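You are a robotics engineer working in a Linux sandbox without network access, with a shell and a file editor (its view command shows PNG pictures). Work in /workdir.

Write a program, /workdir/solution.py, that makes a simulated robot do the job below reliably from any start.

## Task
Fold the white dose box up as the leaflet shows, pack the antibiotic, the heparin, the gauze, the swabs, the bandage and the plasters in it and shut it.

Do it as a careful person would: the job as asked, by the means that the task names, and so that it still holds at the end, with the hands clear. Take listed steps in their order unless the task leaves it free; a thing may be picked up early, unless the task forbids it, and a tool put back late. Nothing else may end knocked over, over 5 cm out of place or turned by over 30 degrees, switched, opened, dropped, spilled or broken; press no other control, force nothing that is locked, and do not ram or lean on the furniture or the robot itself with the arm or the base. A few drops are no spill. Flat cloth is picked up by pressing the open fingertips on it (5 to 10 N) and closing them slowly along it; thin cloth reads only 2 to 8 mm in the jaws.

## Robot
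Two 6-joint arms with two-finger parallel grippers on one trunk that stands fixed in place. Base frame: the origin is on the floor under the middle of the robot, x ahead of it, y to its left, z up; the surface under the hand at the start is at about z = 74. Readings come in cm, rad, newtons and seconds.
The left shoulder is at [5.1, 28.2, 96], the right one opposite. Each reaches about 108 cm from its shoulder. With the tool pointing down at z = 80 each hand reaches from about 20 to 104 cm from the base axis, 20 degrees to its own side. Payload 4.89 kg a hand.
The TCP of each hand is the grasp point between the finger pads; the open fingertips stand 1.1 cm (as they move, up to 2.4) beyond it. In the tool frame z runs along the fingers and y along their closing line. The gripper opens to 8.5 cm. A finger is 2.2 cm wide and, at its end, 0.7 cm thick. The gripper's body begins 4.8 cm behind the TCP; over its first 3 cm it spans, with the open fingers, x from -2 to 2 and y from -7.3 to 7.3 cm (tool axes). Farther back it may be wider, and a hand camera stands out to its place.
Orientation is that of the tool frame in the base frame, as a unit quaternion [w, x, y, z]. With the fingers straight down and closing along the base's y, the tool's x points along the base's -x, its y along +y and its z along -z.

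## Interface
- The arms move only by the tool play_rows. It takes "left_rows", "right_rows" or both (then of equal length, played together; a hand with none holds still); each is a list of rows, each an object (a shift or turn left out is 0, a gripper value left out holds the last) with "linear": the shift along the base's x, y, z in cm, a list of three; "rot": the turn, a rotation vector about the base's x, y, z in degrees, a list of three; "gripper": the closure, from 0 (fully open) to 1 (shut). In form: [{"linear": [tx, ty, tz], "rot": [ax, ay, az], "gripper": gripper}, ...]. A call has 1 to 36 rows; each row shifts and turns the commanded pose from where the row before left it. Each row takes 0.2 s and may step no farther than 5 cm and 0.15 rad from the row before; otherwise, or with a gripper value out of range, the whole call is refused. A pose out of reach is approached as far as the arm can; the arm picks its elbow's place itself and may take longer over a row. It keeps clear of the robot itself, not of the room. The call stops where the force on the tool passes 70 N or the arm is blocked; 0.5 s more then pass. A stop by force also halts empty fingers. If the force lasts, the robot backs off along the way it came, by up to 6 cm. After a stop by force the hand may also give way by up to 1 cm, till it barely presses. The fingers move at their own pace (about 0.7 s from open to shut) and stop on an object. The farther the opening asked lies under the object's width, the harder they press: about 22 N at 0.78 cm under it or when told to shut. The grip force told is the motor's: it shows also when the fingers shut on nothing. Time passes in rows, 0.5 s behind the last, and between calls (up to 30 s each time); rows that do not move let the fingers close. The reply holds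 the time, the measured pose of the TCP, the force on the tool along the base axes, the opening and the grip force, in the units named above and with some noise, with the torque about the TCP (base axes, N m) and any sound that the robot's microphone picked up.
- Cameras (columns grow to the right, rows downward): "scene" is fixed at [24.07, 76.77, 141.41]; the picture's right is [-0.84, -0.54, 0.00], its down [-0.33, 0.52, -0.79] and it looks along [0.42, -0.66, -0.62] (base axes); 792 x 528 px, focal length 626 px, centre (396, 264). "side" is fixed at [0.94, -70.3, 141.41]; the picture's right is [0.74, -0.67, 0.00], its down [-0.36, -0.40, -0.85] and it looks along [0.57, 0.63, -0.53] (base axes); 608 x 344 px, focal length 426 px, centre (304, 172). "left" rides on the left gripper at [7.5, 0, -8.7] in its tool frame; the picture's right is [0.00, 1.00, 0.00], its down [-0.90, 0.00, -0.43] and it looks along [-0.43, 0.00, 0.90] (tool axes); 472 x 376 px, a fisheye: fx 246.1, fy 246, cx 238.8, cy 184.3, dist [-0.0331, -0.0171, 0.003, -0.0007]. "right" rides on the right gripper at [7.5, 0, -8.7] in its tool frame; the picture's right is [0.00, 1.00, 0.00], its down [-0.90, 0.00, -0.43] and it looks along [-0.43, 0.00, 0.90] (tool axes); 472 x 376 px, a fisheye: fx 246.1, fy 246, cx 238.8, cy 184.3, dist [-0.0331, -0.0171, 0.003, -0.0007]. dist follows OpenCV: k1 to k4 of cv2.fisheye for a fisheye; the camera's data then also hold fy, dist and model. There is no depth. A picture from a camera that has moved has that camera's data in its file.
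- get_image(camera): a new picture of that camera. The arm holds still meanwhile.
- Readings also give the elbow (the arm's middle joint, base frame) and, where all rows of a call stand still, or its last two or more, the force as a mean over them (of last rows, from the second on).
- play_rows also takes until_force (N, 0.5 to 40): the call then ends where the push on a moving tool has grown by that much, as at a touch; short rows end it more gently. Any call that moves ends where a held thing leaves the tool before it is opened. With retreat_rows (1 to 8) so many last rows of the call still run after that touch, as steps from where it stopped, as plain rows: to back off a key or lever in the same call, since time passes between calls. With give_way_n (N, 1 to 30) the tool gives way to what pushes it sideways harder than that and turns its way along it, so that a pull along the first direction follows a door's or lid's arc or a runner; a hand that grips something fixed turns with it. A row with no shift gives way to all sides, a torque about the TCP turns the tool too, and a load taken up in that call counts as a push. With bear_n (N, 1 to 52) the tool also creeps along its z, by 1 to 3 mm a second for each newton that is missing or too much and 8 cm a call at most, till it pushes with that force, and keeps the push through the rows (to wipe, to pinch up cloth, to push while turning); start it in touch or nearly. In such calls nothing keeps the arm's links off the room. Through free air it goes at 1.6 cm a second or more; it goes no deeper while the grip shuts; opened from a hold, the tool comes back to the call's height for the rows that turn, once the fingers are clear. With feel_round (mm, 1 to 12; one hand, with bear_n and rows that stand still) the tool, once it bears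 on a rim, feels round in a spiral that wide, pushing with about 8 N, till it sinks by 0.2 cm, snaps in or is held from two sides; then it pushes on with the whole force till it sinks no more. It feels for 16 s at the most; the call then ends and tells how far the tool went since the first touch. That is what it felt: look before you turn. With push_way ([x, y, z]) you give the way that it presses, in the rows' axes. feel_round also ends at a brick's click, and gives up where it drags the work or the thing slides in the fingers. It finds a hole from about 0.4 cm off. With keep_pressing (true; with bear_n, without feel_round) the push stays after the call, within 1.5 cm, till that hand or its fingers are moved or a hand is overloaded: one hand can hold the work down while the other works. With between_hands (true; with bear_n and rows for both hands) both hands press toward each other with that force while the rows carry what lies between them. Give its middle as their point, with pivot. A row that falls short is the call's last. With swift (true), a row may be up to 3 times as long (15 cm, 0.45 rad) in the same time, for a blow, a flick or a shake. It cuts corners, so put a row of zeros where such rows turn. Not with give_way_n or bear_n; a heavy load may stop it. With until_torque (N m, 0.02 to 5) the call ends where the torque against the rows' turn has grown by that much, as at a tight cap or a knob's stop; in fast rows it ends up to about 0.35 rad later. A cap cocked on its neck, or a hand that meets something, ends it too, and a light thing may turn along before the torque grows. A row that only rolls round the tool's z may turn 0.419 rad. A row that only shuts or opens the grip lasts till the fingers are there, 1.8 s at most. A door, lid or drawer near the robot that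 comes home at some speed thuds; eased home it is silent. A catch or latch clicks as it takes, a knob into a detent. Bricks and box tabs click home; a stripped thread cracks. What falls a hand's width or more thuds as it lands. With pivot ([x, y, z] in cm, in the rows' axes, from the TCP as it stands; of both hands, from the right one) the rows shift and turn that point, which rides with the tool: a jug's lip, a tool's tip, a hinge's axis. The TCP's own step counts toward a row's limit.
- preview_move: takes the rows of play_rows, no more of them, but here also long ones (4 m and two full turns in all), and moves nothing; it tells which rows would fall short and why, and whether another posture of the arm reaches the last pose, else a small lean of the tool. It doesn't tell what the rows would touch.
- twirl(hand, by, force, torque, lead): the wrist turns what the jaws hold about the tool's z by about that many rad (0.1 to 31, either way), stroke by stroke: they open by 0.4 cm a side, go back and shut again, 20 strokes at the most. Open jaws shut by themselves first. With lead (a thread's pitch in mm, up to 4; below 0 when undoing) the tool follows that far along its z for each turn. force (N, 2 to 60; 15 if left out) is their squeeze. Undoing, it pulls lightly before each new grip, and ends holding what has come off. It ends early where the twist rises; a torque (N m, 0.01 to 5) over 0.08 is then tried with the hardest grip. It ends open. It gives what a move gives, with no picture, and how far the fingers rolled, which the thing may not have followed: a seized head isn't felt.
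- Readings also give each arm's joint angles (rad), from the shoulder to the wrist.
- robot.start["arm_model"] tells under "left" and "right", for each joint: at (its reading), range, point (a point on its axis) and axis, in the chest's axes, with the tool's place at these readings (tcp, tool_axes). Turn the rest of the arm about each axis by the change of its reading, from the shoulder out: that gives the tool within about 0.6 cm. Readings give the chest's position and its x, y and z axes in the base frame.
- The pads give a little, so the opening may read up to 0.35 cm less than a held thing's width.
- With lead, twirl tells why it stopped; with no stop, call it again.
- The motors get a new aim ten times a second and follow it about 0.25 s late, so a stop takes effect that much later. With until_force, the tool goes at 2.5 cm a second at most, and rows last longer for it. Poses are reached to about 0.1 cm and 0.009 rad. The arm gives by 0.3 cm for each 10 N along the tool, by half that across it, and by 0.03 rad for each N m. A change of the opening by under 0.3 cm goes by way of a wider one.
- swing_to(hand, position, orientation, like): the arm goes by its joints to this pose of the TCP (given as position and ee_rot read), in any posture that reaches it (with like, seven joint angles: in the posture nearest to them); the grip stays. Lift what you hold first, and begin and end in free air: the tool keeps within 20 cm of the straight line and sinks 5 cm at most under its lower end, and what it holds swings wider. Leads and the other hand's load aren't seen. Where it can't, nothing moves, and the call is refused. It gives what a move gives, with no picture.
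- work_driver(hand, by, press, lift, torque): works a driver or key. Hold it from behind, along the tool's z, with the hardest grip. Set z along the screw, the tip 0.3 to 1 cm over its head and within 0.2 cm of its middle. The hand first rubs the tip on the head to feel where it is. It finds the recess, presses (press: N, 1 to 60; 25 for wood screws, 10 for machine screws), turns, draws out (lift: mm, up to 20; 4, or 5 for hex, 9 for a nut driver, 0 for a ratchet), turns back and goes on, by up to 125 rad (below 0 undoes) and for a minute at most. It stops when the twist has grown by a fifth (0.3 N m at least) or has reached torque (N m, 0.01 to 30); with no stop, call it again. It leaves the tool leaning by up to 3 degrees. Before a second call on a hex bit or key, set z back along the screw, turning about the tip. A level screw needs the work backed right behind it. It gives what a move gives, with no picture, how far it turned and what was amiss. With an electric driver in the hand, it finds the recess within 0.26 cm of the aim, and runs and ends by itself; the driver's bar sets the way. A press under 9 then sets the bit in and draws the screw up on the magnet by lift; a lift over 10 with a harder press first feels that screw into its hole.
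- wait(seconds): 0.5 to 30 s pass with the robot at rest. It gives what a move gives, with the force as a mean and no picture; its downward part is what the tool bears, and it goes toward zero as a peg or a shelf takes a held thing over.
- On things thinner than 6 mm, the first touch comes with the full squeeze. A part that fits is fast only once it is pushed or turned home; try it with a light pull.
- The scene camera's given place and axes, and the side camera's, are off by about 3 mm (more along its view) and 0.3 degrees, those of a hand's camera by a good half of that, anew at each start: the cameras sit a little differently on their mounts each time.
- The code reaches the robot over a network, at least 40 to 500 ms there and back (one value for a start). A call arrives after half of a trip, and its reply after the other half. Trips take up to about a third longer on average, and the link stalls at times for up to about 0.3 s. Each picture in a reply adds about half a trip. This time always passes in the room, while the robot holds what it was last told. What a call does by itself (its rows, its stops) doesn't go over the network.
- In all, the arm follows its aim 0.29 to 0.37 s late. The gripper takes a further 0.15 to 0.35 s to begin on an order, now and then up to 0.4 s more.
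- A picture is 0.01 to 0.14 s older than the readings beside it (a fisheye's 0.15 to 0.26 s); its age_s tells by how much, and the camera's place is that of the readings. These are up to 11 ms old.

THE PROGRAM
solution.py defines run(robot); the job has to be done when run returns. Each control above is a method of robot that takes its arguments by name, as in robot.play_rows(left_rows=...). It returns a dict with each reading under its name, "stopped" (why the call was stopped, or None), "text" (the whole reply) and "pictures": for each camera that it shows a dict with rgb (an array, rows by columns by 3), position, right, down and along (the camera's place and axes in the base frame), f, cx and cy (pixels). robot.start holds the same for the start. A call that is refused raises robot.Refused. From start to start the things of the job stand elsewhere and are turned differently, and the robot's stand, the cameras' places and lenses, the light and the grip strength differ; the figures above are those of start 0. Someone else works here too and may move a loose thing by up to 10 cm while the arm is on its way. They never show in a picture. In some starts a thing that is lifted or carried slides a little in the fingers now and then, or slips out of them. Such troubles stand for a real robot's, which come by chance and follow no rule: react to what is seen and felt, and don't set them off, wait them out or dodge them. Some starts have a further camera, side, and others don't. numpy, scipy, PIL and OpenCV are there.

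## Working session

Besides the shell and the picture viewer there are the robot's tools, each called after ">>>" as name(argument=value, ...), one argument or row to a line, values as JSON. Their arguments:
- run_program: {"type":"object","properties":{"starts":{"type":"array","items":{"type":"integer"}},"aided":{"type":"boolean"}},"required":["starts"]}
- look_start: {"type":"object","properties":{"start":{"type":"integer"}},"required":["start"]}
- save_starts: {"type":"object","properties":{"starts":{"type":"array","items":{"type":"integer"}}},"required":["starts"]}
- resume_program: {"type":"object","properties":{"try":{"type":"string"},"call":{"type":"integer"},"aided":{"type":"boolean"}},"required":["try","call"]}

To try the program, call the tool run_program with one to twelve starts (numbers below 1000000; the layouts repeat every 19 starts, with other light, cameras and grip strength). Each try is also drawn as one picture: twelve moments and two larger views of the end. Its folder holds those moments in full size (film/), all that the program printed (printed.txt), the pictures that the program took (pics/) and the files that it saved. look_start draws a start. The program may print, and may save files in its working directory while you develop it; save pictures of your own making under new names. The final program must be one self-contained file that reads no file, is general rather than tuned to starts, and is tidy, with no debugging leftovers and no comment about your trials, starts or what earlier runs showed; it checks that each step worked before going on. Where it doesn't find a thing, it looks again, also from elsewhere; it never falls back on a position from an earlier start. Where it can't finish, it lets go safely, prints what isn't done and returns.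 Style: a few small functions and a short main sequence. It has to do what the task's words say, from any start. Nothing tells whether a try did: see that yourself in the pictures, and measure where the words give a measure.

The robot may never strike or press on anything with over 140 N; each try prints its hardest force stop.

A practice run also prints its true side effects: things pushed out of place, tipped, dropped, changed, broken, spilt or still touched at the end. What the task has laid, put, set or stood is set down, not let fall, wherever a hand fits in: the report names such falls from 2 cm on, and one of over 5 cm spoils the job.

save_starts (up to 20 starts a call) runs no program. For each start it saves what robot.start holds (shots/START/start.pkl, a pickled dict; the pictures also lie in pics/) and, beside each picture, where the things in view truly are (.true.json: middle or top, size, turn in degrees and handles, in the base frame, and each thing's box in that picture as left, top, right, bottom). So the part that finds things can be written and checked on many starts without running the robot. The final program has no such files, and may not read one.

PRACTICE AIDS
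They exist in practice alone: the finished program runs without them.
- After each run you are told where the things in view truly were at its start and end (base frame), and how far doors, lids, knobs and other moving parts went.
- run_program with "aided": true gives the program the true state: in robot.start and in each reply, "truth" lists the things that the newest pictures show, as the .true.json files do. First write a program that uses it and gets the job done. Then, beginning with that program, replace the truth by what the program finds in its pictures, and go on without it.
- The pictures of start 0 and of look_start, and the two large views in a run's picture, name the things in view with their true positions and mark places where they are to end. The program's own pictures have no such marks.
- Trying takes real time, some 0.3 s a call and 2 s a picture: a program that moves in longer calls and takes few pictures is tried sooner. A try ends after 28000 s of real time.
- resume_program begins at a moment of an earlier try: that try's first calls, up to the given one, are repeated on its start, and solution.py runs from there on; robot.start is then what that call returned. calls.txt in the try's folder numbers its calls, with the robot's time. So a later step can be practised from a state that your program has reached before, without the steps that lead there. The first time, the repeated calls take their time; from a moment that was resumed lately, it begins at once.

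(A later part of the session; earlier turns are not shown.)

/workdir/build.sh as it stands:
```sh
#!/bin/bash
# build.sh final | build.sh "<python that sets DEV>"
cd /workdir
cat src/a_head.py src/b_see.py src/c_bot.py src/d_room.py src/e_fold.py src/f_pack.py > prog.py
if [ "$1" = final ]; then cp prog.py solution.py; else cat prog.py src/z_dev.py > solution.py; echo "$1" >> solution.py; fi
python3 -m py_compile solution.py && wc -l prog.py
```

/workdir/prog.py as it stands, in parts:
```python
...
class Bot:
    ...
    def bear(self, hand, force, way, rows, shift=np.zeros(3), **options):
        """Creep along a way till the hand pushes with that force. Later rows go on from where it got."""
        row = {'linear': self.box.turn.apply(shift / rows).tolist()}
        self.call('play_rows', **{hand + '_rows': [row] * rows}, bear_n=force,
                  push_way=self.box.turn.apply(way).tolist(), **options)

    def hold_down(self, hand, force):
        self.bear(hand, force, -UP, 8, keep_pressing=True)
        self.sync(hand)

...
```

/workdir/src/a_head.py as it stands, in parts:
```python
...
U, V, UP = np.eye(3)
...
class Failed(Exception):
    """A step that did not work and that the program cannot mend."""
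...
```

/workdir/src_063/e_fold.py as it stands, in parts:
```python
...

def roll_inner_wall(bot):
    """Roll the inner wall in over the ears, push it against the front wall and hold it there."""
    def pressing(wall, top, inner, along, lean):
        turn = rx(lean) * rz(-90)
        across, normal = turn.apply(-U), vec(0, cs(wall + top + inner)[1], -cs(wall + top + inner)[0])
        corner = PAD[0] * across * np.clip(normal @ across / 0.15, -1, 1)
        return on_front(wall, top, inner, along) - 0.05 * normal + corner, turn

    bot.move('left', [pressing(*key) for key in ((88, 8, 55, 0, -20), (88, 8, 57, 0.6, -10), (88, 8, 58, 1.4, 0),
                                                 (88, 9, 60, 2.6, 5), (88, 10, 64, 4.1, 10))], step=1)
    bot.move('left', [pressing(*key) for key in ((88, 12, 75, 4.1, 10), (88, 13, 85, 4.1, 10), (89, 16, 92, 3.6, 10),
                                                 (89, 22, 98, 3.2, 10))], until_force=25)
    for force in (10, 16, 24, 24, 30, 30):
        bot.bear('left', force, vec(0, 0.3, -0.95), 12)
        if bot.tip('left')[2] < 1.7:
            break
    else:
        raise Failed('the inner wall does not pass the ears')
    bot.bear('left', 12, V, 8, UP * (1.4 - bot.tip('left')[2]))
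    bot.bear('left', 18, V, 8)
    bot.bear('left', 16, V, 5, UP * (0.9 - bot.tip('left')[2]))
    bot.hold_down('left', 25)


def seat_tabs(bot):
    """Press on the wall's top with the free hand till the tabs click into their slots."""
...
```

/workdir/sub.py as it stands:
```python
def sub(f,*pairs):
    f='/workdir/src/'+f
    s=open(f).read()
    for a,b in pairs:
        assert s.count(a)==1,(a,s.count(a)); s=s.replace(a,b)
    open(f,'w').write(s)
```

```bash
cd /workdir && cp solution.py final_066.py && cp -r src src_066; awk '{printf "%s:%s:%s ", $1,$2,substr($4,1,1)}' runs/066_start9341/calls.txt | fold -w 200 | tail -7; ls runs/066_start9341/pics | grep png | tail -12; ls runs/066_start9341/film; grep -h "roll_inner\|seat_tabs" runs/062_start2014/log.txt | cut -c1-190
```

```text
137.8:p 62:141.7:p 63:142.1:g 64:146.2:p 65:146.6:g 66:149.9:p 67:151.9:p 68:154.8:p 69:159.5:p 70:163.2:p 71:169.1:w 72:171.4:p 73:175.3:p 74:175.7:g 75:177.4:p 76:181.0:p 77:182.9:p 78:184.6:p 79:18
6.3:p 80:189.8:p 81:192.4:p 82:195.4:p 83:195.8:g 84:203.0:p 85:206.9:p 86:209.1:p 87:211.4:p 88:211.8:g 89:215.9:p 90:216.3:g 91:223.4:p 92:229.2:p 93:231.8:p 94:234.1:p 95:234.5:g 96:238.6:p 97:239.
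1:g 98:243.5:p 99:245.7:p 100:248.6:p 101:253.6:p 102:255.7:p 103:259.1:p 104:262.8:p 105:264.6:p 106:269.0:p 107:274.1:p 108:277.6:p 109:282.1:p 110:285.9:p 111:288.7:p 112:291.3:p 113:294.8:p 114:29
8.3:p 115:301.8:p 116:304.5:p 117:307.1:p 118:309.1:p 119:311.8:p 120:314.5:p 121:316.0:p 122:318.8:p 123:319.2:g 124:323.4:p 125:325.8:p 126:328.3:p 127:330.8:p 128:333.3:p 129:335.8:p 130:337.3:p 13
1:338.8:p 132:340.7:p 133:342.1:p 134:345.2:p 135:345.7:g 136:349.8:p 137:352.3:p 138:354.8:p 139:357.2:p 140:359.6:p 141:362.1:p 142:363.5:p 143:365.1:p 144:367.1:p 145:368.6:p 146:371.7:p 147:372.1:
g 148:376.1:p 149:378.5:p 150:381.0:p 151:383.4:p 152:386.1:p 153:388.5:p 154:390.0:p 155:391.2:p 156:393.3:p 157:394.8:p 158:397.8:p 159:398.2:g 160:402.3:p 161:404.8:p 162:407.3:p 163:409.7:p 164:41
2.2:p 165:414.7:p 166:416.1:p 167:417.6:p 168:419.5:p 169:422.6:p 170:424.1:p 171:427.6:p 172:429.4:p 173:433.1:p 083_left.png
086_left.png
098_left.png
109_left.png
115_left.png
117_left.png
123_left.png
126_left.png
157_right.png
170_right.png
183_right.png
197_right.png
00_0s.png
01_21s.png
02_41s.png
03_67s.png
04_99s.png
05_121s.png
06_155s.png
07_185s.png
08_239s.png
09_302s.png
10_355s.png
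11_433s.png
#144 277.5 roll_inner_wall:1038 l(-0.06 7.05 7.65) F(0.4 1.4 1.5) o0.00 | err(-0.05 0.06 -0.3) iw68 wt7 fw88 rfe89 lfe89 rs81 
#145 279.8 roll_inner_wall:1040 l(0.05 5.46 4.68) F(-3.5 -1.4 9.6) o0.00 | err(-0.05 0.06 -0.3) iw102 wt12 fw90 lfe91 rfe91 rs81 
#146 282.9 roll_inner_wall:1043.bear10 l(0.07 5.60 4.22) F(-1.7 -0.8 7.9) o0.00 | err(-0.05 0.06 -0.3) iw109 wt14 fw90 lfe91 rfe91 rs83 
#147 286.0 roll_inner_wall:1043.bear16 l(0.13 5.82 3.43) F(1.5 -2.9 11.1) o0.00 | err(-0.05 0.06 -0.3) iw116 wt20 fw90 lfe90 rfe90 rs84 
#148 289.1 roll_inner_wall:1043.bear24 l(0.18 6.35 1.36) F(0.7 -5.4 6.9) o0.00 | err(-0.05 -0.04 -0.3) iw118 fw90 wt42 lfe90 rfe90 ls87 
#149 291.4 roll_inner_wall:1048.bear12 l(0.09 7.13 0.91) F(2.5 -6.1 -1.6) o0.00 | err(-0.05 -0.04 -0.4) iw123 fw90 wt47 lfe90 rfe90 rs87 
#150 293.7 roll_inner_wall:1049.bear18 l(0.04 7.89 0.77) F(1.3 -15.8 -5.4) o0.00 | err(-0.05 -0.04 -0.3) iw122 fw91 wt57 lfe90 rfe90 rs88 
#151 295.4 roll_inner_wall:1050.bear16 l(0.03 7.95 0.77) F(0.9 -16.6 -8.0) o0.00 | err(-0.05 -0.14 -0.4) iw121 fw91 wt58 lfe90 rfe90 rs88 
#152 297.7 roll_inner_wall:1051.hold_down25 l(0.08 7.95 0.40) F(-5.9 -10.5 23.9) o0.00 | err(-0.05 -0.14 -0.4) iw120 fw90 wt59 lfe90 rfe90 rs88 
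#157 307.2 seat_tabs:1061 r(-8.69 9.20 7.29) F(-0.3 -0.0 0.8) o0.00 | err(0.13 0.19 -0.1) iw120 fw90 wt59 rfe90 lfe90 rs88 ls88 
#158 309.3 seat_tabs:1063.bear8 r(-8.65 9.15 6.66) F(0.6 -0.3 7.3) o0.00 | err(0.03 0.19 -0.2) iw120 fw90 wt59 rfe90 lfe90 rs88 ls88 
#159 311.4 seat_tabs:1063.bear16 r(-8.65 9.16 6.63) F(0.2 -0.8 14.5) o0.00 | err(0.03 0.19 -0.2) iw119 fw90 wt60 rfe90 lfe90 rs88 ls88 
#160 313.5 seat_tabs:1063.bear26 r(-8.67 9.15 6.58) F(-2.8 -4.7 25.9) o0.00 | err(0.03 0.19 -0.1) iw114 fw90 wt66 rfe90 lfe90 rs88 ls88 
#161 315.6 seat_tabs:1063.bear36 r(-8.64 9.13 6.41) F(-3.4 -5.9 35.5) o0.00 | err(0.03 0.19 0.0) iw100 fw90 wt80 rfe90 lfe90 rs89 ls89 !! heard: click, click
#162 316.7 seat_tabs:1066.rise r(-8.66 9.15 7.13) F(0.3 0.1 -0.2) o0.00 | err(0.03 0.19 0.0) iw100 fw90 wt80 rfe90 lfe90 rs89 ls89 
#163 317.8 seat_tabs:1066.rise r(-8.64 9.13 8.92) F(1.0 -1.0 -0.1) o0.00 | err(0.03 0.19 0.1) iw100 fw90 wt80 rfe90 lfe90 rs89 ls89 
#164 319.5 seat_tabs:1067 r(-13.12 -0.01 10.09) F(-0.6 -0.5 0.3) o0.00 | err(0.03 0.19 0.1) iw100 fw90 wt80 lfe90 rfe90 rs89 ls89 
```

View /workdir/runs/066_start9341/film.png

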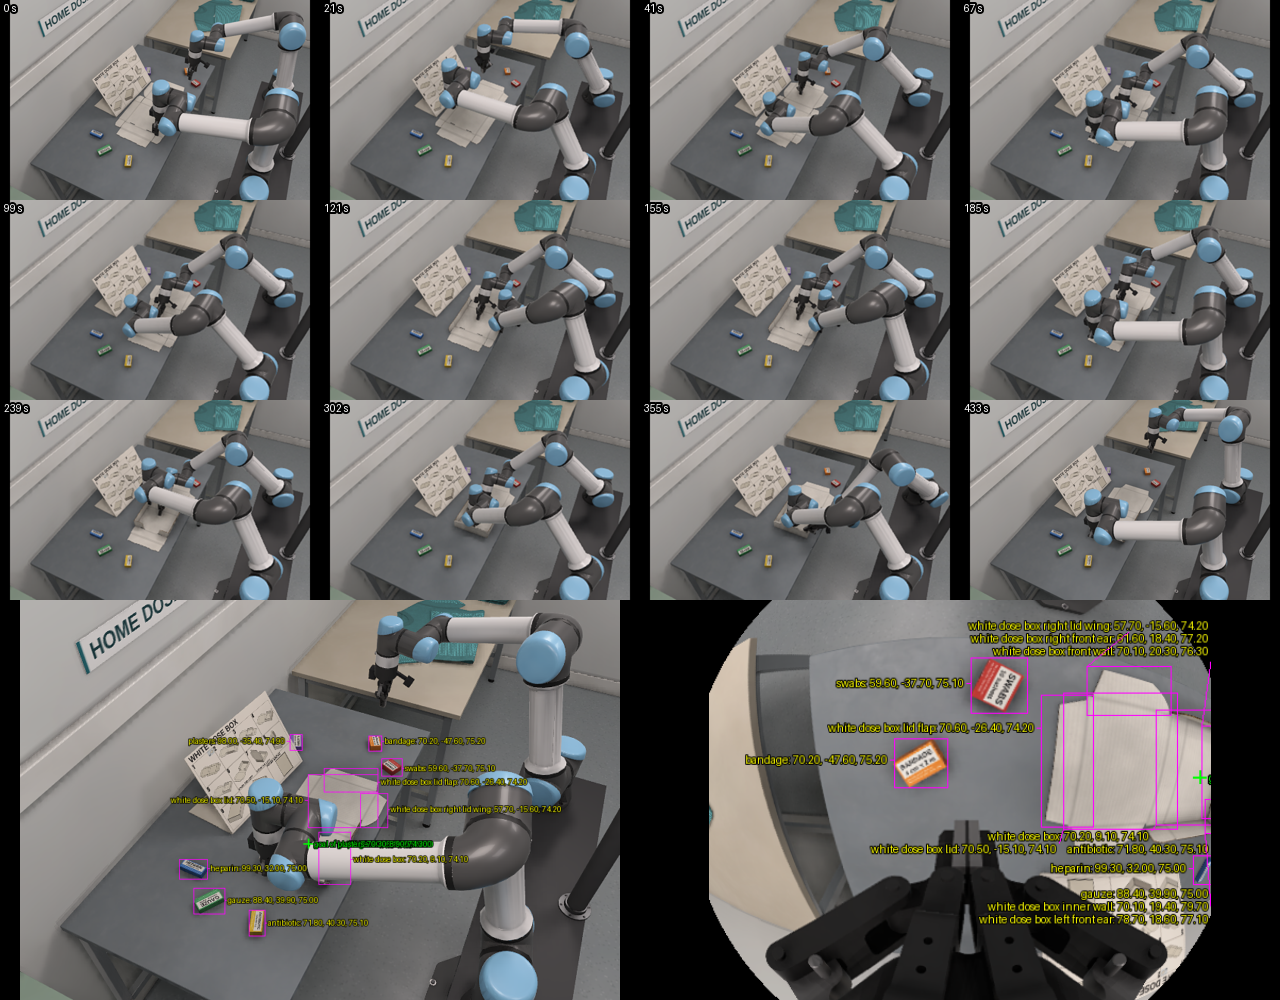

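```bash
cd /workdir && ./build.sh "DEV={'first':4,'last':5,'box':(70.2,9.1,1)}
def probe(bot):
    bot.wait(0.5); bot.view('left'); bot.box=_true_frame() or bot.box
    bot.wait(0.5)
    seat_tabs(bot)
STEPS[4]=('front',probe)"; for r in runs/062_start*; do echo $(basename $r) $(grep -h "roll_inner.*hold_down" $r/log.txt | cut -d' ' -f4-) "||" $(grep -h "click" $r/log.txt | cut -d' ' -f3-9); done
```

```text
1282 prog.py
062_start1212 l(0.06 7.99 0.39) F(-6.2 -10.2 26.2) o0.01 | err(-0.08 -0.15 -0.1) iw120 fw90 wt59 rfe90 lfe90 lbe-5 || seat_tabs:1063.bear36 r(-8.72 8.87 6.29) F(-3.0 -5.9 35.0)
062_start2014 l(0.08 7.95 0.40) F(-5.9 -10.5 23.9) o0.00 | err(-0.05 -0.14 -0.4) iw120 fw90 wt59 lfe90 rfe90 rs88 || seat_tabs:1063.bear36 r(-8.64 9.13 6.41) F(-3.4 -5.9 35.5)
062_start202 l(0.20 7.98 0.42) F(-9.1 -11.7 25.1) o0.00 | err(-0.02 -0.14 -0.2) iw120 fw90 wt59 lfe90 rfe90 rs88 || seat_tabs:1063.bear44 r(-8.62 8.83 6.26) F(-3.9 -8.6 45.1)
062_start2053 l(-0.12 7.84 0.41) F(-4.8 -9.7 23.5) o0.00 | err(-0.14 -0.03 -0.2) iw120 fw90 wt59 rfe90 lfe90 ls88 lbe-9 || seat_tabs:1063.bear36 r(-8.56 8.83 6.27) F(-2.7 -5.5 35.1)
062_start2098 l(-0.17 7.88 0.39) F(-6.3 -12.0 26.7) o0.00 | err(0.05 -0.10 -0.2) iw120 fw90 wt59 rfe90 lfe90 rs88 || seat_tabs:1063.bear36 r(-8.84 8.76 6.29) F(-3.3 -8.3 35.4)
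062_start2135 l(-0.04 7.79 0.41) F(-6.7 -10.1 26.0) o0.00 | err(-0.06 0.03 -0.2) iw120 fw90 wt59 rfe90 lfe90 rs88 || seat_tabs:1063.bear36 r(-8.76 9.09 6.44) F(-0.6 -3.8 36.2)
062_start2174 l(-0.02 7.80 0.41) F(-2.3 -12.0 23.6) o0.00 | err(-0.05 0.06 -0.3) iw120 fw90 wt59 rfe90 lfe90 rs88 || seat_tabs:1063.bear36 r(-8.68 8.90 6.25) F(-1.9 -7.3 35.2)
062_start2212 l(-0.03 7.86 0.41) F(-6.1 -11.1 25.4) o0.00 | err(0.10 -0.10 -0.3) iw120 fw90 wt59 lfe90 rfe90 rs88 || seat_tabs:1063.bear36 r(-8.67 9.11 6.43) F(-2.4 -6.3 37.5)
062_start2250 l(0.08 7.90 0.40) F(-5.5 -9.6 24.1) o0.01 | err(-0.13 -0.07 -0.0) iw120 fw90 wt59 rfe90 lfe90 ls88 lbe-6 || seat_tabs:1063.bear36 r(-8.57 9.07 6.43) F(-0.3 -3.8 35.7)
062_start2293 l(0.02 7.84 0.39) F(-4.6 -10.8 24.3) o0.02 | err(-0.24 -0.05 -0.0) iw120 fw90 wt59 rfe90 lfe90 rs88 || seat_tabs:1063.bear36 r(-8.97 8.80 6.28) F(-3.4 -5.2 34.9)
062_start2331 l(-0.07 7.99 0.40) F(-8.3 -4.4 24.4) o0.00 | err(0.02 -0.25 -0.6) iw121 fw91 wt58 lfe90 rfe90 lbe-5 ls88 || seat_tabs:1063.bear36 r(-8.82 8.83 6.26) F(-1.2 -8.4 35.2)
062_start707 l(-0.05 7.98 0.38) F(-8.1 -5.0 23.6) o0.00 | err(-0.06 -0.19 -0.2) iw121 fw90 wt59 rfe90 lfe90 rs88 || seat_tabs:1063.bear44 r(-8.80 9.14 6.39) F(-3.0 -7.2 43.0)
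```

>>> resume_program(
  try="066_start9341",
  call=119,
  aided=true,
)

```text
start 9341: the program ran to its end; ended at 439 s after 57 calls; force stops 0; side effects: none; picture: runs/067_start9341/film.png
truly, at the start (base frame, cm): white dose box middle [77.0, 6.1, 74.1], turned 177.0 degrees; antibiotic middle [71.8, 40.3, 75.1], turned 114.0 degrees; white dose box inside top [77.0, 5.9, 74.3], turned 177.0 degrees; heparin middle [99.3, 32.0, 75.0], turned 180.0 degrees; gauze middle [88.4, 39.9, 75.0], turned 58.0 degrees; swabs middle [59.6, -37.7, 75.1], turned -25.0 degrees; bandage middle [70.2, -47.6, 75.2], turned 120.0 degrees; plasters middle [98.0, -35.4, 74.9], turned 117.0 degrees; white dose box right lid wing middle [62.8, -17.6, 74.1], turned to 0.0 degrees (shut 90.0, open 0.0); white dose box right back ear middle [62.5, -5.4, 74.1], turned to 0.0 degrees (shut 90.0, open 0.0); white dose box lid middle [75.6, -18.0, 74.1], turned to 0.0 degrees (shut 90.0, open 0.0); white dose box right front ear middle [63.9, 19.1, 74.1], turned to -0.0 degrees (shut 90.0, open 0.0); white dose box lid flap middle [74.9, -29.4, 74.1], turned to 0.0 degrees (shut 90.0, open 0.0); white dose box back wall middle [76.3, -6.2, 74.1], turned to -0.0 degrees (shut 90.0, open 0.0); white dose box inner wall middle [78.0, 24.3, 74.1], turned to -0.0 degrees (shut 90.0, open 0.0); white dose box right side middle [63.2, 6.9, 74.1], turned to 0.0 degrees (shut 90.0, open 0.0)
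truly, at the end (base frame, cm): white dose box middle [70.3, 9.0, 74.1], turned -179.0 degrees; antibiotic middle [71.8, 40.3, 75.1], turned 114.0 degrees; white dose box inside top [70.3, 8.9, 74.3], turned -179.0 degrees; heparin middle [99.3, 32.0, 75.0], turned 180.0 degrees; gauze middle [88.4, 39.9, 75.0], turned 58.0 degrees; swabs middle [59.6, -37.7, 75.1], turned -25.0 degrees; bandage middle [70.2, -47.6, 75.2], turned 120.0 degrees; plasters middle [98.0, -35.4, 74.9], turned 117.0 degrees; white dose box wall top middle [70.1, 21.9, 78.7], turned to 38.4 degrees (shut 90.0, open 0.0); white dose box inner wall middle [70.2, 19.4, 79.7], turned to 74.6 degrees (shut 90.0, open 0.0); white dose box front wall middle [70.1, 20.3, 76.3], turned to 52.1 degrees (shut 90.0, open 0.0); white dose box lid flap middle [70.6, -26.4, 74.2], turned to 0.1 degrees (shut 90.0, open 0.0); white dose box right front ear middle [61.6, 18.4, 77.2], turned to 87.7 degrees (shut 90.0, open 0.0); white dose box left front ear middle [78.7, 18.6, 77.1], turned to 87.9 degrees (shut 90.0, open 0.0); white dose box lid middle [70.5, -15.1, 74.1], turned to 0.0 degrees (shut 90.0, open 0.0); white dose box right lid wing middle [57.7, -15.6, 74.2], turned to 0.1 degrees (shut 90.0, open 0.0)
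truly, parts that move: white dose box right lid wing turns from 90 (shut) to 0 (open) degrees: 0 at the start, 0 to 0.1 on the way, 0.1 at the end; white dose box right back ear turns from 90 (shut) to 0 (open) degrees: 0 at the start, -12.4 to 0.5 on the way, -0.4 at the end; white dose box lid turns from 90 (shut) to 0 (open) degrees: 0 at the start, -0.4 to 0 on the way, 0 at the end; white dose box right front ear turns from 90 (shut) to 0 (open) degrees: -0 at the start, -12.4 to 161.7 on the way, 87.7 at the end; white dose box lid flap turns from 90 (shut) to 0 (open) degrees: 0 at the start, 0 to 0.2 on the way, 0.1 at the end; white dose box back wall turns from 90 (shut) to 0 (open) degrees: -0 at the start, -0 to 0.5 on the way, -0 at the end; white dose box inner wall turns from 90 (shut) to 0 (open) degrees: -0 at the start, -0 to 125.2 on the way, 74.6 at the end; white dose box right side turns from 90 (shut) to 0 (open) degrees: 0 at the start, 0 to 140.7 on the way, 82.5 at the end
Stopped: the tabs do not click into their slots. Not done: front.
```

```bash
cd /workdir && cp final_066.py solution.py && grep -v "pack #\|\.rise\|\.look" runs/067_start9341/log.txt | cut -c1-200 | head -42
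```

```text
== front #0 
#1 313.2 probe:1392.wait l(-0.08 7.33 0.41) F(-7.0 -0.9 24.9) o0.01 r(0.56 -4.96 0.42) F(-0.7 4.0 43.2) o0.00 | err(0.00 0.10 -0.1) iw122 fw90 wt51 rfe90 lfe90 ls88 lbe-6 
#3 315.3 probe:1393.wait l(-0.06 7.43 0.41) F(-6.1 -1.3 24.7) o0.01 r(0.56 -4.86 0.42) F(-1.1 3.2 43.6) o0.00 | err(0.00 0.00 0.0) iw122 fw90 wt52 rfe90 lfe90 ls88 lbe-6 
   fit #7 locate:486 (70.0 6.4 1.2) q0.73 err(-0.17 0.25 -0.0) iw122 fw90 wt52 rfe90 lfe90 rs88 ls88
#8 326.7 seat_tabs:1061 r(-8.69 8.89 7.56) F(0.6 -0.6 0.0) o0.00 | err(-0.17 0.25 -0.0) iw122 fw90 wt52 rfe90 lfe90 rs88 ls88 
#9 329.1 seat_tabs:1063.bear8 r(-8.61 8.82 6.67) F(0.9 -0.0 8.1) o0.00 | err(-0.17 0.25 -0.0) iw122 fw90 wt52 rfe90 lfe90 rs88 ls88 
#10 331.6 seat_tabs:1063.bear16 r(-8.62 8.82 6.64) F(-0.0 -1.8 15.6) o0.00 | err(-0.17 0.25 -0.0) iw121 fw90 wt53 rfe90 lfe90 rs88 ls88 
#11 334.1 seat_tabs:1063.bear26 r(-8.62 8.77 6.48) F(-2.1 -6.3 26.5) o0.00 | err(-0.17 0.25 -0.0) iw110 fw90 wt65 rfe90 lfe90 rs88 ls88 
#12 336.5 seat_tabs:1063.bear36 r(-8.58 8.76 6.41) F(-1.7 -7.3 34.7) o0.00 | err(-0.17 0.25 0.1) iw105 fw90 wt70 rfe90 lfe90 rs88 ls88 
#13 339.0 seat_tabs:1063.bear44 r(-8.58 8.77 6.41) F(-2.9 -8.0 43.9) o0.00 | err(-0.17 0.25 0.3) iw105 fw90 wt70 rfe90 lfe90 rs88 ls88 
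#16 344.1 seat_tabs:1067 r(-12.84 -0.15 10.13) F(-0.3 -0.6 0.0) o0.00 | err(-0.17 0.25 0.4) iw110 fw90 wt65 rfe90 lfe90 rs88 ls88 
   fit #19 locate:486 (70.0 6.6 1.0) q0.73 err(-0.25 0.36 -0.0) iw111 fw90 wt64 rfe90 lfe90 rs88 ls88
#20 353.1 seat_tabs:1061 r(-8.73 8.33 7.86) F(0.2 0.8 -0.7) o0.00 | err(-0.25 0.36 -0.0) iw111 fw90 wt64 rfe90 lfe90 rs88 ls88 
#21 355.6 seat_tabs:1063.bear8 r(-8.70 8.15 5.98) F(-0.7 -3.4 2.6) o0.00 | err(-0.25 0.36 -0.0) iw111 fw90 wt64 rfe90 lfe90 rs88 ls88 
#22 358.1 seat_tabs:1063.bear16 r(-8.70 8.16 5.97) F(-2.0 -5.1 14.3) o0.00 | err(-0.25 0.36 -0.0) iw111 fw90 wt64 rfe90 lfe90 rs88 ls88 
#23 360.6 seat_tabs:1063.bear26 r(-8.68 8.15 5.89) F(-3.2 -7.1 25.1) o0.00 | err(-0.25 0.36 -0.0) iw105 fw90 wt70 rfe90 lfe90 rs88 ls88 
#24 363.0 seat_tabs:1063.bear36 r(-8.67 8.18 5.88) F(-2.2 -8.7 35.3) o0.00 | err(-0.25 0.36 0.1) iw105 fw90 wt70 rfe90 lfe90 rs88 ls88 
#25 365.5 seat_tabs:1063.bear44 r(-8.67 8.21 5.88) F(-3.6 -9.7 44.3) o0.00 | err(-0.25 0.36 0.1) iw105 fw90 wt70 rfe90 lfe90 rs88 ls88 
#28 370.7 seat_tabs:1067 r(-12.87 -0.05 9.95) F(-0.3 0.5 -0.2) o0.00 | err(-0.25 0.26 0.1) iw109 fw90 wt66 rfe90 lfe90 rs88 ls88 
   fit #31 locate:486 (70.1 6.6 0.7) q0.74 err(-0.20 0.30 0.0) iw110 fw90 wt65 rfe90 lfe90 rs88 ls88
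#32 379.8 seat_tabs:1061 r(-8.49 9.30 7.44) F(-0.5 0.3 -0.6) o0.00 | err(-0.20 0.40 0.0) iw110 fw90 wt64 rfe90 lfe90 rs88 ls88 
#33 382.5 seat_tabs:1063.bear8 r(-8.46 9.30 6.58) F(1.2 -0.2 7.5) o0.00 | err(-0.20 0.40 0.0) iw110 fw90 wt64 rfe90 lfe90 rs88 ls88 
#34 385.0 seat_tabs:1063.bear16 r(-8.46 9.31 6.55) F(-0.4 -1.3 15.5) o0.00 | err(-0.20 0.40 0.0) iw110 fw90 wt65 rfe90 lfe90 rs88 ls88 
#35 387.5 seat_tabs:1063.bear26 r(-8.46 9.29 6.52) F(0.3 -2.8 26.3) o0.00 | err(-0.20 0.30 0.0) iw105 fw90 wt70 rfe90 lfe90 rs88 ls88 
#36 389.9 seat_tabs:1063.bear36 r(-8.46 9.30 6.52) F(-3.3 -6.5 36.0) o0.00 | err(-0.20 0.30 0.0) iw105 fw90 wt70 rfe90 lfe90 rs88 ls88 
#37 392.4 seat_tabs:1063.bear44 r(-8.45 9.31 6.51) F(-4.7 -3.9 42.5) o0.00 | err(-0.20 0.30 0.0) iw105 fw90 wt70 rfe90 lfe90 rs88 ls88 
#40 398.1 seat_tabs:1067 r(-13.32 0.08 9.98) F(-0.2 0.0 -0.6) o0.00 | err(-0.20 0.30 0.0) iw109 fw90 wt66 rfe90 lfe90 rs88 ls88 
   fit #43 locate:486 (70.1 6.6 0.6) q0.74 err(-0.19 0.32 -0.0) iw110 fw90 wt65 rfe90 lfe90 rs88 ls88
#44 407.2 seat_tabs:1061 r(-8.85 8.64 7.35) F(-0.2 -0.6 0.1) o0.00 | err(-0.19 0.32 -0.0) iw110 fw90 wt64 rfe90 lfe90 rs88 ls88 
#45 409.7 seat_tabs:1063.bear8 r(-8.81 8.65 6.53) F(-2.3 -2.0 7.0) o0.00 | err(-0.19 0.32 -0.0) iw110 fw90 wt64 rfe90 lfe90 rs88 ls88 
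#46 412.1 seat_tabs:1063.bear16 r(-8.79 8.63 6.46) F(-1.5 -3.0 16.3) o0.00 | err(-0.19 0.32 -0.0) iw109 fw90 wt66 rfe90 lfe90 rs88 ls88 
#47 414.6 seat_tabs:1063.bear26 r(-8.80 8.64 6.42) F(-2.7 -4.1 25.6) o0.00 | err(-0.19 0.32 -0.0) iw105 fw90 wt70 rfe90 lfe90 rs88 ls88 
#48 417.1 seat_tabs:1063.bear36 r(-8.80 8.66 6.40) F(-3.5 -5.6 36.5) o0.00 | err(-0.19 0.32 -0.0) iw105 fw90 wt70 rfe90 lfe90 rs88 ls88 
#49 419.6 seat_tabs:1063.bear44 r(-8.80 8.66 6.40) F(-3.7 -7.2 43.8) o0.00 | err(-0.19 0.32 0.1) iw105 fw90 wt70 rfe90 lfe90 rs88 ls88 
#52 424.6 seat_tabs:1067 r(-12.81 0.06 10.09) F(0.2 -0.9 0.8) o0.00 | err(-0.19 0.32 0.1) iw109 fw90 wt66 rfe90 lfe90 rs88 ls88 
FAILED the tabs do not click into their slots
#55 432.7 park:478 l(-4.10 31.75 23.94) F(-0.1 0.3 0.0) o0.01 | err(-0.22 -2.38 -0.1) rs82 rfe88 iw75 fw52 wt38 
#57 438.4 park:478 r(-4.15 -48.16 23.84) F(0.4 -0.1 -1.2) o0.00 | err(-0.22 -2.38 0.1) wt38 iw75 fw52 rfe88 lfe88 
END {'antibiotic': ([71.8, 40.3, 75.1], 0), 'heparin': ([99.3, 32.0, 75.0], 0), 'gauze': ([88.4, 39.9, 75.0], 0), 'swabs': ([59.6, -37.7, 75.1], 0), 'bandage': ([70.2, -47.6, 75.2], 0), 'plasters': ([
```

```bash
cd /workdir; for r in runs/062_start*; do echo $(basename $r); grep -h "roll_inner" $r/log.txt | tail -6 | head -5 | awk '{printf "%s v%s z%s F%s %s | ", substr($3,22),$5,$6,$8,$9}'; echo; done; ./build.sh "DEV={'first':4,'last':5,'box':(70.2,6.2,1)}
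def probe(bot):
    bot.wait(0.5); bot.view('left'); bot.box=_true_frame() or bot.box
    for force in (10, 16, 24, 24, 30, 30):
        bot.bear('left', force, vec(0, 0.3, -0.95), 12)
        if bot.tip('left')[2] < 1.7:
            break
    bot.bear('left', 12, V, 8, UP * (1.4 - bot.tip('left')[2]))
    bot.bear('left', 18, V, 8)
    bot.bear('left', 16, V, 5, UP * (0.9 - bot.tip('left')[2]))
    bot.hold_down('left', 25)
STEPS[4]=('front',probe)
let_go=lambda b:None"
```

```text
062_start1212
bear16 v5.81 z3.31) F-3.1 11.1) | bear24 v6.40 z1.12) F-5.7 5.8) | bear12 v7.16 z0.90) F-6.0 -1.3) | bear18 v7.91 z0.85) F-15.4 -6.2) | bear16 v7.96 z0.85) F-16.7 -5.5) | 
062_start2014
bear16 v5.82 z3.43) F-2.9 11.1) | bear24 v6.35 z1.36) F-5.4 6.9) | bear12 v7.13 z0.91) F-6.1 -1.6) | bear18 v7.89 z0.77) F-15.8 -5.4) | bear16 v7.95 z0.77) F-16.6 -8.0) | 
062_start202
bear24 v6.53 z3.48) F-8.2 16.4) | bear30 v7.39 z0.41) F-10.3 20.7) | bear12 v7.60 z0.45) F-10.1 1.6) | bear18 v7.88 z0.43) F-15.6 1.2) | bear16 v7.95 z0.46) F-16.0 -9.4) | 
062_start2053
bear16 v5.89 z3.18) F-3.4 10.2) | bear24 v6.60 z0.56) F-5.8 1.9) | bear12 v7.15 z1.22) F-6.5 -2.0) | bear18 v7.79 z1.13) F-14.8 -7.5) | bear16 v7.85 z1.11) F-15.0 -1.6) | 
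062_start2098
bear16 v5.94 z3.26) F-3.8 11.4) | bear24 v6.59 z0.59) F-4.4 1.1) | bear12 v7.05 z1.17) F-6.0 -2.2) | bear18 v7.83 z1.06) F-12.6 -5.8) | bear16 v7.89 z1.04) F-14.3 -3.7) | 
062_start2135
bear16 v5.88 z3.15) F-6.4 9.4) | bear24 v6.57 z0.43) F-6.5 3.7) | bear12 v6.94 z1.09) F-6.7 -2.3) | bear18 v7.76 z0.99) F-12.6 -6.2) | bear16 v7.79 z0.98) F-13.3 -4.9) | 
062_start2174
bear16 v5.87 z3.57) F-3.0 11.5) | bear24 v6.26 z1.65) F-6.4 7.9) | bear12 v7.09 z1.11) F-5.0 3.1) | bear18 v7.75 z0.95) F-15.7 -1.9) | bear16 v7.80 z0.94) F-15.6 0.6) | 
062_start2212
bear16 v5.86 z3.30) F-4.2 11.2) | bear24 v6.45 z0.66) F-4.8 1.6) | bear12 v6.94 z1.20) F-6.5 -1.8) | bear18 v7.82 z1.08) F-12.3 -6.6) | bear16 v7.87 z1.07) F-14.1 -2.0) | 
062_start2250
bear16 v5.78 z3.44) F-2.9 10.2) | bear24 v6.35 z1.25) F-6.1 6.6) | bear12 v7.04 z1.00) F-5.9 -1.9) | bear18 v7.82 z0.87) F-12.2 -6.3) | bear16 v7.90 z0.87) F-13.7 -5.6) | 
062_start2293
bear24 v5.95 z3.12) F-6.7 15.9) | bear24 v6.68 z0.44) F-5.1 5.9) | bear12 v7.21 z1.01) F-7.1 -3.4) | bear18 v7.78 z0.91) F-17.0 -5.9) | bear16 v7.84 z0.90) F-15.5 -7.0) | 
062_start2331
bear16 v5.95 z2.95) F-4.5 11.0) | bear24 v6.62 z0.42) F-8.0 12.5) | bear12 v6.84 z0.47) F-9.0 -6.6) | bear18 v7.34 z0.47) F-11.3 -8.9) | bear16 v7.90 z1.07) F-8.8 -4.9) | 
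062_start707
bear24 v6.20 z1.92) F-8.3 10.4) | bear24 v6.64 z0.40) F-8.2 22.0) | bear12 v6.89 z0.43) F-11.2 0.2) | bear18 v7.41 z0.43) F-11.2 1.6) | bear16 v7.98 z0.50) F-11.5 -6.6) | 
1282 prog.py
```

>>> resume_program(
  try="066_start9341",
  call=112,
  aided=true,
)

```text
start 9341: the program ran to its end; ended at 314 s after 9 calls; force stops 0; side effects: dose box is still touched; dose box inner is still touched; picture: runs/068_start9341/film.png
truly, at the start (base frame, cm): white dose box middle [77.0, 6.1, 74.1], turned 177.0 degrees; antibiotic middle [71.8, 40.3, 75.1], turned 114.0 degrees; white dose box inside top [77.0, 5.9, 74.3], turned 177.0 degrees; heparin middle [99.3, 32.0, 75.0], turned 180.0 degrees; gauze middle [88.4, 39.9, 75.0], turned 58.0 degrees; swabs middle [59.6, -37.7, 75.1], turned -25.0 degrees; bandage middle [70.2, -47.6, 75.2], turned 120.0 degrees; plasters middle [98.0, -35.4, 74.9], turned 117.0 degrees; white dose box right lid wing middle [62.8, -17.6, 74.1], turned to 0.0 degrees (shut 90.0, open 0.0); white dose box right back ear middle [62.5, -5.4, 74.1], turned to 0.0 degrees (shut 90.0, open 0.0); white dose box lid middle [75.6, -18.0, 74.1], turned to 0.0 degrees (shut 90.0, open 0.0); white dose box right front ear middle [63.9, 19.1, 74.1], turned to -0.0 degrees (shut 90.0, open 0.0); white dose box lid flap middle [74.9, -29.4, 74.1], turned to 0.0 degrees (shut 90.0, open 0.0); white dose box back wall middle [76.3, -6.2, 74.1], turned to -0.0 degrees (shut 90.0, open 0.0); white dose box inner wall middle [78.0, 24.3, 74.1], turned to -0.0 degrees (shut 90.0, open 0.0); white dose box right side middle [63.2, 6.9, 74.1], turned to 0.0 degrees (shut 90.0, open 0.0)
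truly, at the end (base frame, cm): white dose box middle [70.2, 6.2, 74.1], turned -179.0 degrees; antibiotic middle [71.8, 40.3, 75.1], turned 114.0 degrees; white dose box inside top [70.2, 6.0, 74.3], turned -179.0 degrees; heparin middle [99.3, 32.0, 75.0], turned 180.0 degrees; gauze middle [88.4, 39.9, 75.0], turned 58.0 degrees; swabs middle [59.6, -37.7, 75.1], turned -25.0 degrees; bandage middle [70.2, -47.6, 75.2], turned 120.0 degrees; plasters middle [98.0, -35.4, 74.9], turned 117.0 degrees; white dose box inner wall middle [70.0, 15.0, 77.3], turned to 122.5 degrees (shut 90.0, open 0.0); white dose box front wall middle [70.0, 15.8, 76.8], turned to 90.5 degrees (shut 90.0, open 0.0); white dose box wall top middle [70.0, 15.5, 79.7], turned to 51.5 degrees (shut 90.0, open 0.0); white dose box back wall middle [70.4, -6.2, 74.2], turned to 0.5 degrees (shut 90.0, open 0.0); white dose box right front ear middle [61.6, 15.3, 76.9], turned to 89.9 degrees (shut 90.0, open 0.0); white dose box left front ear middle [78.3, 15.7, 76.9], turned to 89.9 degrees (shut 90.0, open 0.0); white dose box left side middle [81.4, 6.4, 76.8], turned to 87.8 degrees (shut 90.0, open 0.0); white dose box left back ear middle [82.0, -5.8, 76.8], turned to -6.5 degrees (shut 90.0, open 0.0)
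truly, parts that move: white dose box right lid wing turns from 90 (shut) to 0 (open) degrees: 0 at the start, 0 to 0.1 on the way, 0.1 at the end; white dose box right back ear turns from 90 (shut) to 0 (open) degrees: 0 at the start, -12.4 to 0.5 on the way, -0.5 at the end; white dose box lid turns from 90 (shut) to 0 (open) degrees: 0 at the start, -0.4 to 0 on the way, -0.4 at the end; white dose box right front ear turns from 90 (shut) to 0 (open) degrees: -0 at the start, -12.4 to 161.7 on the way, 89.9 at the end; white dose box lid flap turns from 90 (shut) to 0 (open) degrees: 0 at the start, 0 to 0.2 on the way, 0.2 at the end; white dose box back wall turns from 90 (shut) to 0 (open) degrees: -0 at the start, -0 to 0.5 on the way, 0.5 at the end; white dose box inner wall turns from 90 (shut) to 0 (open) degrees: -0 at the start, -0 to 125.3 on the way, 122.5 at the end; white dose box right side turns from 90 (shut) to 0 (open) degrees: 0 at the start, 0 to 140.7 on the way, 82.4 at the end
The box is folded, packed and shut.
```

```bash
cd /workdir && cp final_066.py solution.py && grep -v "pack #\|END" runs/068_start9341/log.txt | cut -c1-200 | head -42
```

```text
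== front #0 
#1 292.8 probe:1392.wait l(-0.07 5.49 4.57) F(-0.1 0.0 3.8) o0.00 r(0.56 -4.90 0.39) F(-1.4 0.0 43.6) o0.00 | err(0.00 0.00 0.0) iw105 wt12 fw90 lfe93 rfe90 ls84 lbe-6 
#3 296.8 probe:1394.bear10 l(-0.09 5.72 3.92) F(0.6 -1.5 7.2) o0.00 | err(0.00 0.00 -0.0) iw114 wt14 fw90 rfe90 lfe90 ls84 lbe-6 
#4 300.4 probe:1394.bear16 l(-0.06 5.95 3.06) F(1.6 -3.9 10.7) o0.00 | err(0.00 0.00 -0.0) iw118 wt23 fw90 rfe90 lfe90 ls85 lbe-6 
#5 303.9 probe:1394.bear24 l(-0.11 6.56 0.40) F(-2.8 -9.3 17.8) o0.00 | err(0.00 0.00 -0.0) iw123 fw90 wt39 rfe90 lfe90 ls87 lbe-6 
#6 306.6 probe:1397.bear12 l(-0.14 6.75 0.43) F(2.1 -11.2 -2.6) o0.00 | err(0.00 0.00 -0.1) iw124 fw90 wt40 rfe90 lfe90 ls87 lbe-6 
#7 309.1 probe:1398.bear18 l(-0.11 7.06 0.43) F(2.2 -16.4 -5.3) o0.00 | err(-0.00 -0.10 -0.2) iw125 fw90 wt42 rfe90 lfe90 ls87 lbe-6 
#8 311.2 probe:1399.bear16 l(-0.24 7.49 0.86) F(-0.7 -7.8 -1.9) o0.00 | err(-0.00 -0.20 -0.3) iw124 fw90 wt49 rfe90 lfe90 ls88 lbe-6 
#9 313.9 probe:1400.hold_down25 l(-0.14 7.57 0.40) F(-6.5 -1.1 25.5) o0.00 | err(-0.00 -0.20 -0.1) iw122 fw90 wt52 rfe90 lfe90 ls88 lbe-6 
```

```bash
cd /workdir && python3 - <<'E'
from sub import sub
sub('e_fold.py',
 ('''    """Roll the inner wall in over the ears, push it against the front wall and hold it there."""
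''','''    """Roll the inner wall in over the ears, till the finger is nearly down on the floor."""
'''),
 ('''        if bot.tip('left')[2] < 1.7:
            break
    else:
        raise Failed('the inner wall does not pass the ears')
    bot.bear('left', 12, V, 8, UP * (1.4 - bot.tip('left')[2]))
    bot.bear('left', 18, V, 8)
    bot.bear('left', 16, V, 5, UP * (0.9 - bot.tip('left')[2]))
    bot.hold_down('left', 25)
''','''        if bot.tip('left')[2] < 1.7:
            return
    raise Failed('the inner wall does not pass the ears')


def push_inner_wall(bot):
    """With the finger off the floor, push the inner wall against the front wall till it stops, and hold it there."""
    bot.bear('left', 12, V, 8, UP * (1.4 - bot.tip('left')[2]))
    for _ in range(6):
        before = bot.tip('left')
        bot.bear('left', 17, V, 8, UP * (1 - before[2]))
        tip = bot.tip('left')
        if tip[1] > 8.6 or (min(before[2], tip[2]) > 0.7 and tip[1] - before[1] < 0.15):
            break
    bot.hold_down('left', 25)
'''),
 ('''    roll_inner_wall(bot)
    seat_tabs(bot)
''','''    roll_inner_wall(bot)
    push_inner_wall(bot)
    seat_tabs(bot)
'''))
E
./build.sh "DEV={'first':4,'last':5,'box':(70.2,6.2,1)}
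def probe(bot):
    bot.wait(0.5); bot.view('left'); bot.box=_true_frame() or bot.box
    for force in (10, 16, 24, 24, 30, 30):
        bot.bear('left', force, vec(0, 0.3, -0.95), 12)
        if bot.tip('left')[2] < 1.7:
            break
    push_inner_wall(bot); seat_tabs(bot)
STEPS[4]=('front',probe)
let_go=lambda b:None"
```

```text
1290 prog.py
```

>>> resume_program(
  try="066_start9341",
  call=112,
  aided=true,
)

```text
start 9341: the program ran to its end; ended at 344 s after 22 calls; force stops 0; side effects: dose box is still touched; dose box inner is still touched; picture: runs/069_start9341/film.png
truly, at the start (base frame, cm): white dose box middle [77.0, 6.1, 74.1], turned 177.0 degrees; antibiotic middle [71.8, 40.3, 75.1], turned 114.0 degrees; white dose box inside top [77.0, 5.9, 74.3], turned 177.0 degrees; heparin middle [99.3, 32.0, 75.0], turned 180.0 degrees; gauze middle [88.4, 39.9, 75.0], turned 58.0 degrees; swabs middle [59.6, -37.7, 75.1], turned -25.0 degrees; bandage middle [70.2, -47.6, 75.2], turned 120.0 degrees; plasters middle [98.0, -35.4, 74.9], turned 117.0 degrees; white dose box right lid wing middle [62.8, -17.6, 74.1], turned to 0.0 degrees (shut 90.0, open 0.0); white dose box right back ear middle [62.5, -5.4, 74.1], turned to 0.0 degrees (shut 90.0, open 0.0); white dose box lid middle [75.6, -18.0, 74.1], turned to 0.0 degrees (shut 90.0, open 0.0); white dose box right front ear middle [63.9, 19.1, 74.1], turned to -0.0 degrees (shut 90.0, open 0.0); white dose box lid flap middle [74.9, -29.4, 74.1], turned to 0.0 degrees (shut 90.0, open 0.0); white dose box back wall middle [76.3, -6.2, 74.1], turned to -0.0 degrees (shut 90.0, open 0.0); white dose box inner wall middle [78.0, 24.3, 74.1], turned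 to -0.0 degrees (shut 90.0, open 0.0); white dose box right side middle [63.2, 6.9, 74.1], turned to 0.0 degrees (shut 90.0, open 0.0)
truly, at the end (base frame, cm): white dose box middle [70.4, 6.6, 74.1], turned -179.0 degrees; antibiotic middle [71.8, 40.3, 75.1], turned 114.0 degrees; heparin middle [99.3, 32.0, 75.0], turned 180.0 degrees; gauze middle [88.4, 39.9, 75.0], turned 58.0 degrees; swabs middle [59.6, -37.7, 75.1], turned -25.0 degrees; bandage middle [70.2, -47.6, 75.2], turned 120.0 degrees; plasters middle [98.0, -35.4, 74.9], turned 117.0 degrees; white dose box inner wall middle [70.2, 15.6, 77.0], turned to 100.1 degrees (shut 90.0, open 0.0); white dose box front wall middle [70.2, 16.2, 76.8], turned to 89.6 degrees (shut 90.0, open 0.0); white dose box wall top middle [70.2, 15.9, 79.5], turned to 80.3 degrees (shut 90.0, open 0.0); white dose box right front ear middle [61.9, 15.7, 76.9], turned to 89.6 degrees (shut 90.0, open 0.0); white dose box left front ear middle [78.4, 16.1, 76.9], turned to 89.6 degrees (shut 90.0, open 0.0); white dose box right side middle [59.1, 6.4, 76.8], turned to 88.7 degrees (shut 90.0, open 0.0); white dose box left side middle [81.6, 6.8, 76.8], turned to 88.7 degrees (shut 90.0, open 0.0); white dose box right back ear middle [59.4, -5.9, 76.8], turned to -0.4 degrees (shut 90.0, open 0.0); white dose box back wall middle [70.6, -5.8, 74.2], turned to 0.4 degrees (shut 90.0, open 0.0)
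truly, parts that move: white dose box right lid wing turns from 90 (shut) to 0 (open) degrees: 0 at the start, 0 to 0 on the way, 0 at the end; white dose box right back ear turns from 90 (shut) to 0 (open) degrees: 0 at the start, -0.4 to 0 on the way, -0.4 at the end; white dose box lid turns from 90 (shut) to 0 (open) degrees: 0 at the start, 0 to 0 on the way, 0 at the end; white dose box right front ear turns from 90 (shut) to 0 (open) degrees: -0 at the start, -0 to 90.1 on the way, 89.6 at the end; white dose box lid flap turns from 90 (shut) to 0 (open) degrees: 0 at the start, 0 to 0 on the way, 0 at the end; white dose box back wall turns from 90 (shut) to 0 (open) degrees: -0 at the start, -0 to 1.2 on the way, 0.4 at the end; white dose box inner wall turns from 90 (shut) to 0 (open) degrees: -0 at the start, -0 to 125.3 on the way, 100.1 at the end; white dose box right side turns from 90 (shut) to 0 (open) degrees: 0 at the start, 0 to 88.7 on the way, 88.7 at the end
The box is folded, packed and shut.
```

```bash
cd /workdir && cp final_066.py solution.py && grep -v "pack #\|END\|\.rise\|\.look" runs/069_start9341/log.txt | cut -c1-200 | head -42
```

```text
== front #0 
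#1 292.8 probe:1400.wait l(-0.07 5.49 4.57) F(-0.1 0.0 3.8) o0.00 r(0.56 -4.90 0.39) F(-1.4 0.0 43.6) o0.00 | err(0.00 0.00 0.0) iw105 wt12 fw90 lfe93 rfe90 ls84 lbe-6 
#3 296.8 probe:1402.bear10 l(-0.09 5.72 3.92) F(0.6 -1.5 7.2) o0.00 | err(0.00 0.00 -0.0) iw114 wt14 fw90 rfe90 lfe90 ls84 lbe-6 
#4 300.4 probe:1402.bear16 l(-0.06 5.95 3.06) F(1.6 -3.9 10.7) o0.00 | err(0.00 0.00 -0.0) iw118 wt23 fw90 rfe90 lfe90 ls85 lbe-6 
#5 303.9 probe:1402.bear24 l(-0.11 6.56 0.40) F(-2.8 -9.3 17.8) o0.00 | err(0.00 0.00 -0.0) iw123 fw90 wt39 rfe90 lfe90 ls87 lbe-6 
#6 306.6 push_inner_wall:1051.bear12 l(-0.14 6.75 0.43) F(2.1 -11.2 -2.6) o0.00 | err(0.00 0.00 -0.1) iw124 fw90 wt40 rfe90 lfe90 ls87 lbe-6 
#7 309.1 push_inner_wall:1054.bear17 l(-0.17 7.10 0.64) F(2.6 -14.1 -11.2) o0.00 | err(0.10 -0.10 -0.3) iw125 fw90 wt42 bw1 rfe90 lfe90 ls87 lbe-6 
#8 311.8 push_inner_wall:1054.bear17 l(-0.23 7.99 1.22) F(0.3 -12.9 -5.9) o0.00 | err(0.10 -0.20 -0.2) iw123 fw91 wt56 rfe90 lfe90 ls88 lbe-6 
#9 314.4 push_inner_wall:1054.bear17 l(-0.23 8.06 1.19) F(-0.5 -15.7 -2.5) o0.00 | err(0.10 -0.20 -0.3) iw121 fw91 wt58 rfe90 lfe90 ls88 lbe-6 
#10 317.2 push_inner_wall:1058.hold_down25 l(-0.10 8.05 0.39) F(-7.4 -12.3 26.9) o0.00 | err(0.10 -0.20 -0.3) iw120 fw90 wt59 rfe90 lfe90 ls88 lbe-6 
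   fit #14 locate:486 (70.1 6.9 1.2) q0.73 err(-0.18 0.38 0.0) iw120 fw90 wt59 rfe90 lfe90 rs88 ls88
#15 328.8 seat_tabs:1068 r(-8.78 8.94 7.49) F(0.5 -0.4 0.4) o0.00 | err(-0.17 0.38 -0.1) iw120 fw90 wt59 rfe90 lfe90 rs88 ls88 
#16 331.3 seat_tabs:1070.bear8 r(-8.74 8.89 6.66) F(1.5 -1.3 8.5) o0.00 | err(-0.18 0.38 0.0) iw120 fw90 wt60 rfe90 lfe90 rs88 ls88 
#17 333.8 seat_tabs:1070.bear16 r(-8.74 8.90 6.65) F(0.7 -1.2 15.8) o0.00 | err(-0.18 0.38 0.0) iw119 fw90 wt60 rfe90 lfe90 rs88 ls88 
#18 336.3 seat_tabs:1070.bear26 r(-8.74 8.91 6.59) F(-0.7 -3.1 24.0) o0.00 | err(-0.18 0.38 0.0) iw115 fw90 wt65 rfe90 lfe90 rs88 ls88 
#19 338.8 seat_tabs:1070.bear36 r(-8.75 8.91 6.44) F(-3.4 -4.4 35.4) o0.00 | err(-0.18 0.28 0.2) iw100 fw90 wt80 rfe90 lfe90 rs89 ls89 !! heard: click, click
#22 344.0 seat_tabs:1074 r(-12.85 -0.15 10.15) F(-0.4 0.4 -0.3) o0.00 | err(-0.28 0.28 0.0) iw100 fw90 wt80 rfe90 lfe90 rs89 ls89 
```

```bash
cd /workdir && ./build.sh final && awk 'length>120' solution.py | wc -l && grep -c "DEV" solution.py; cp solution.py final_070.py; cp -r src src_070
```

```text
1290 prog.py
0
0
```

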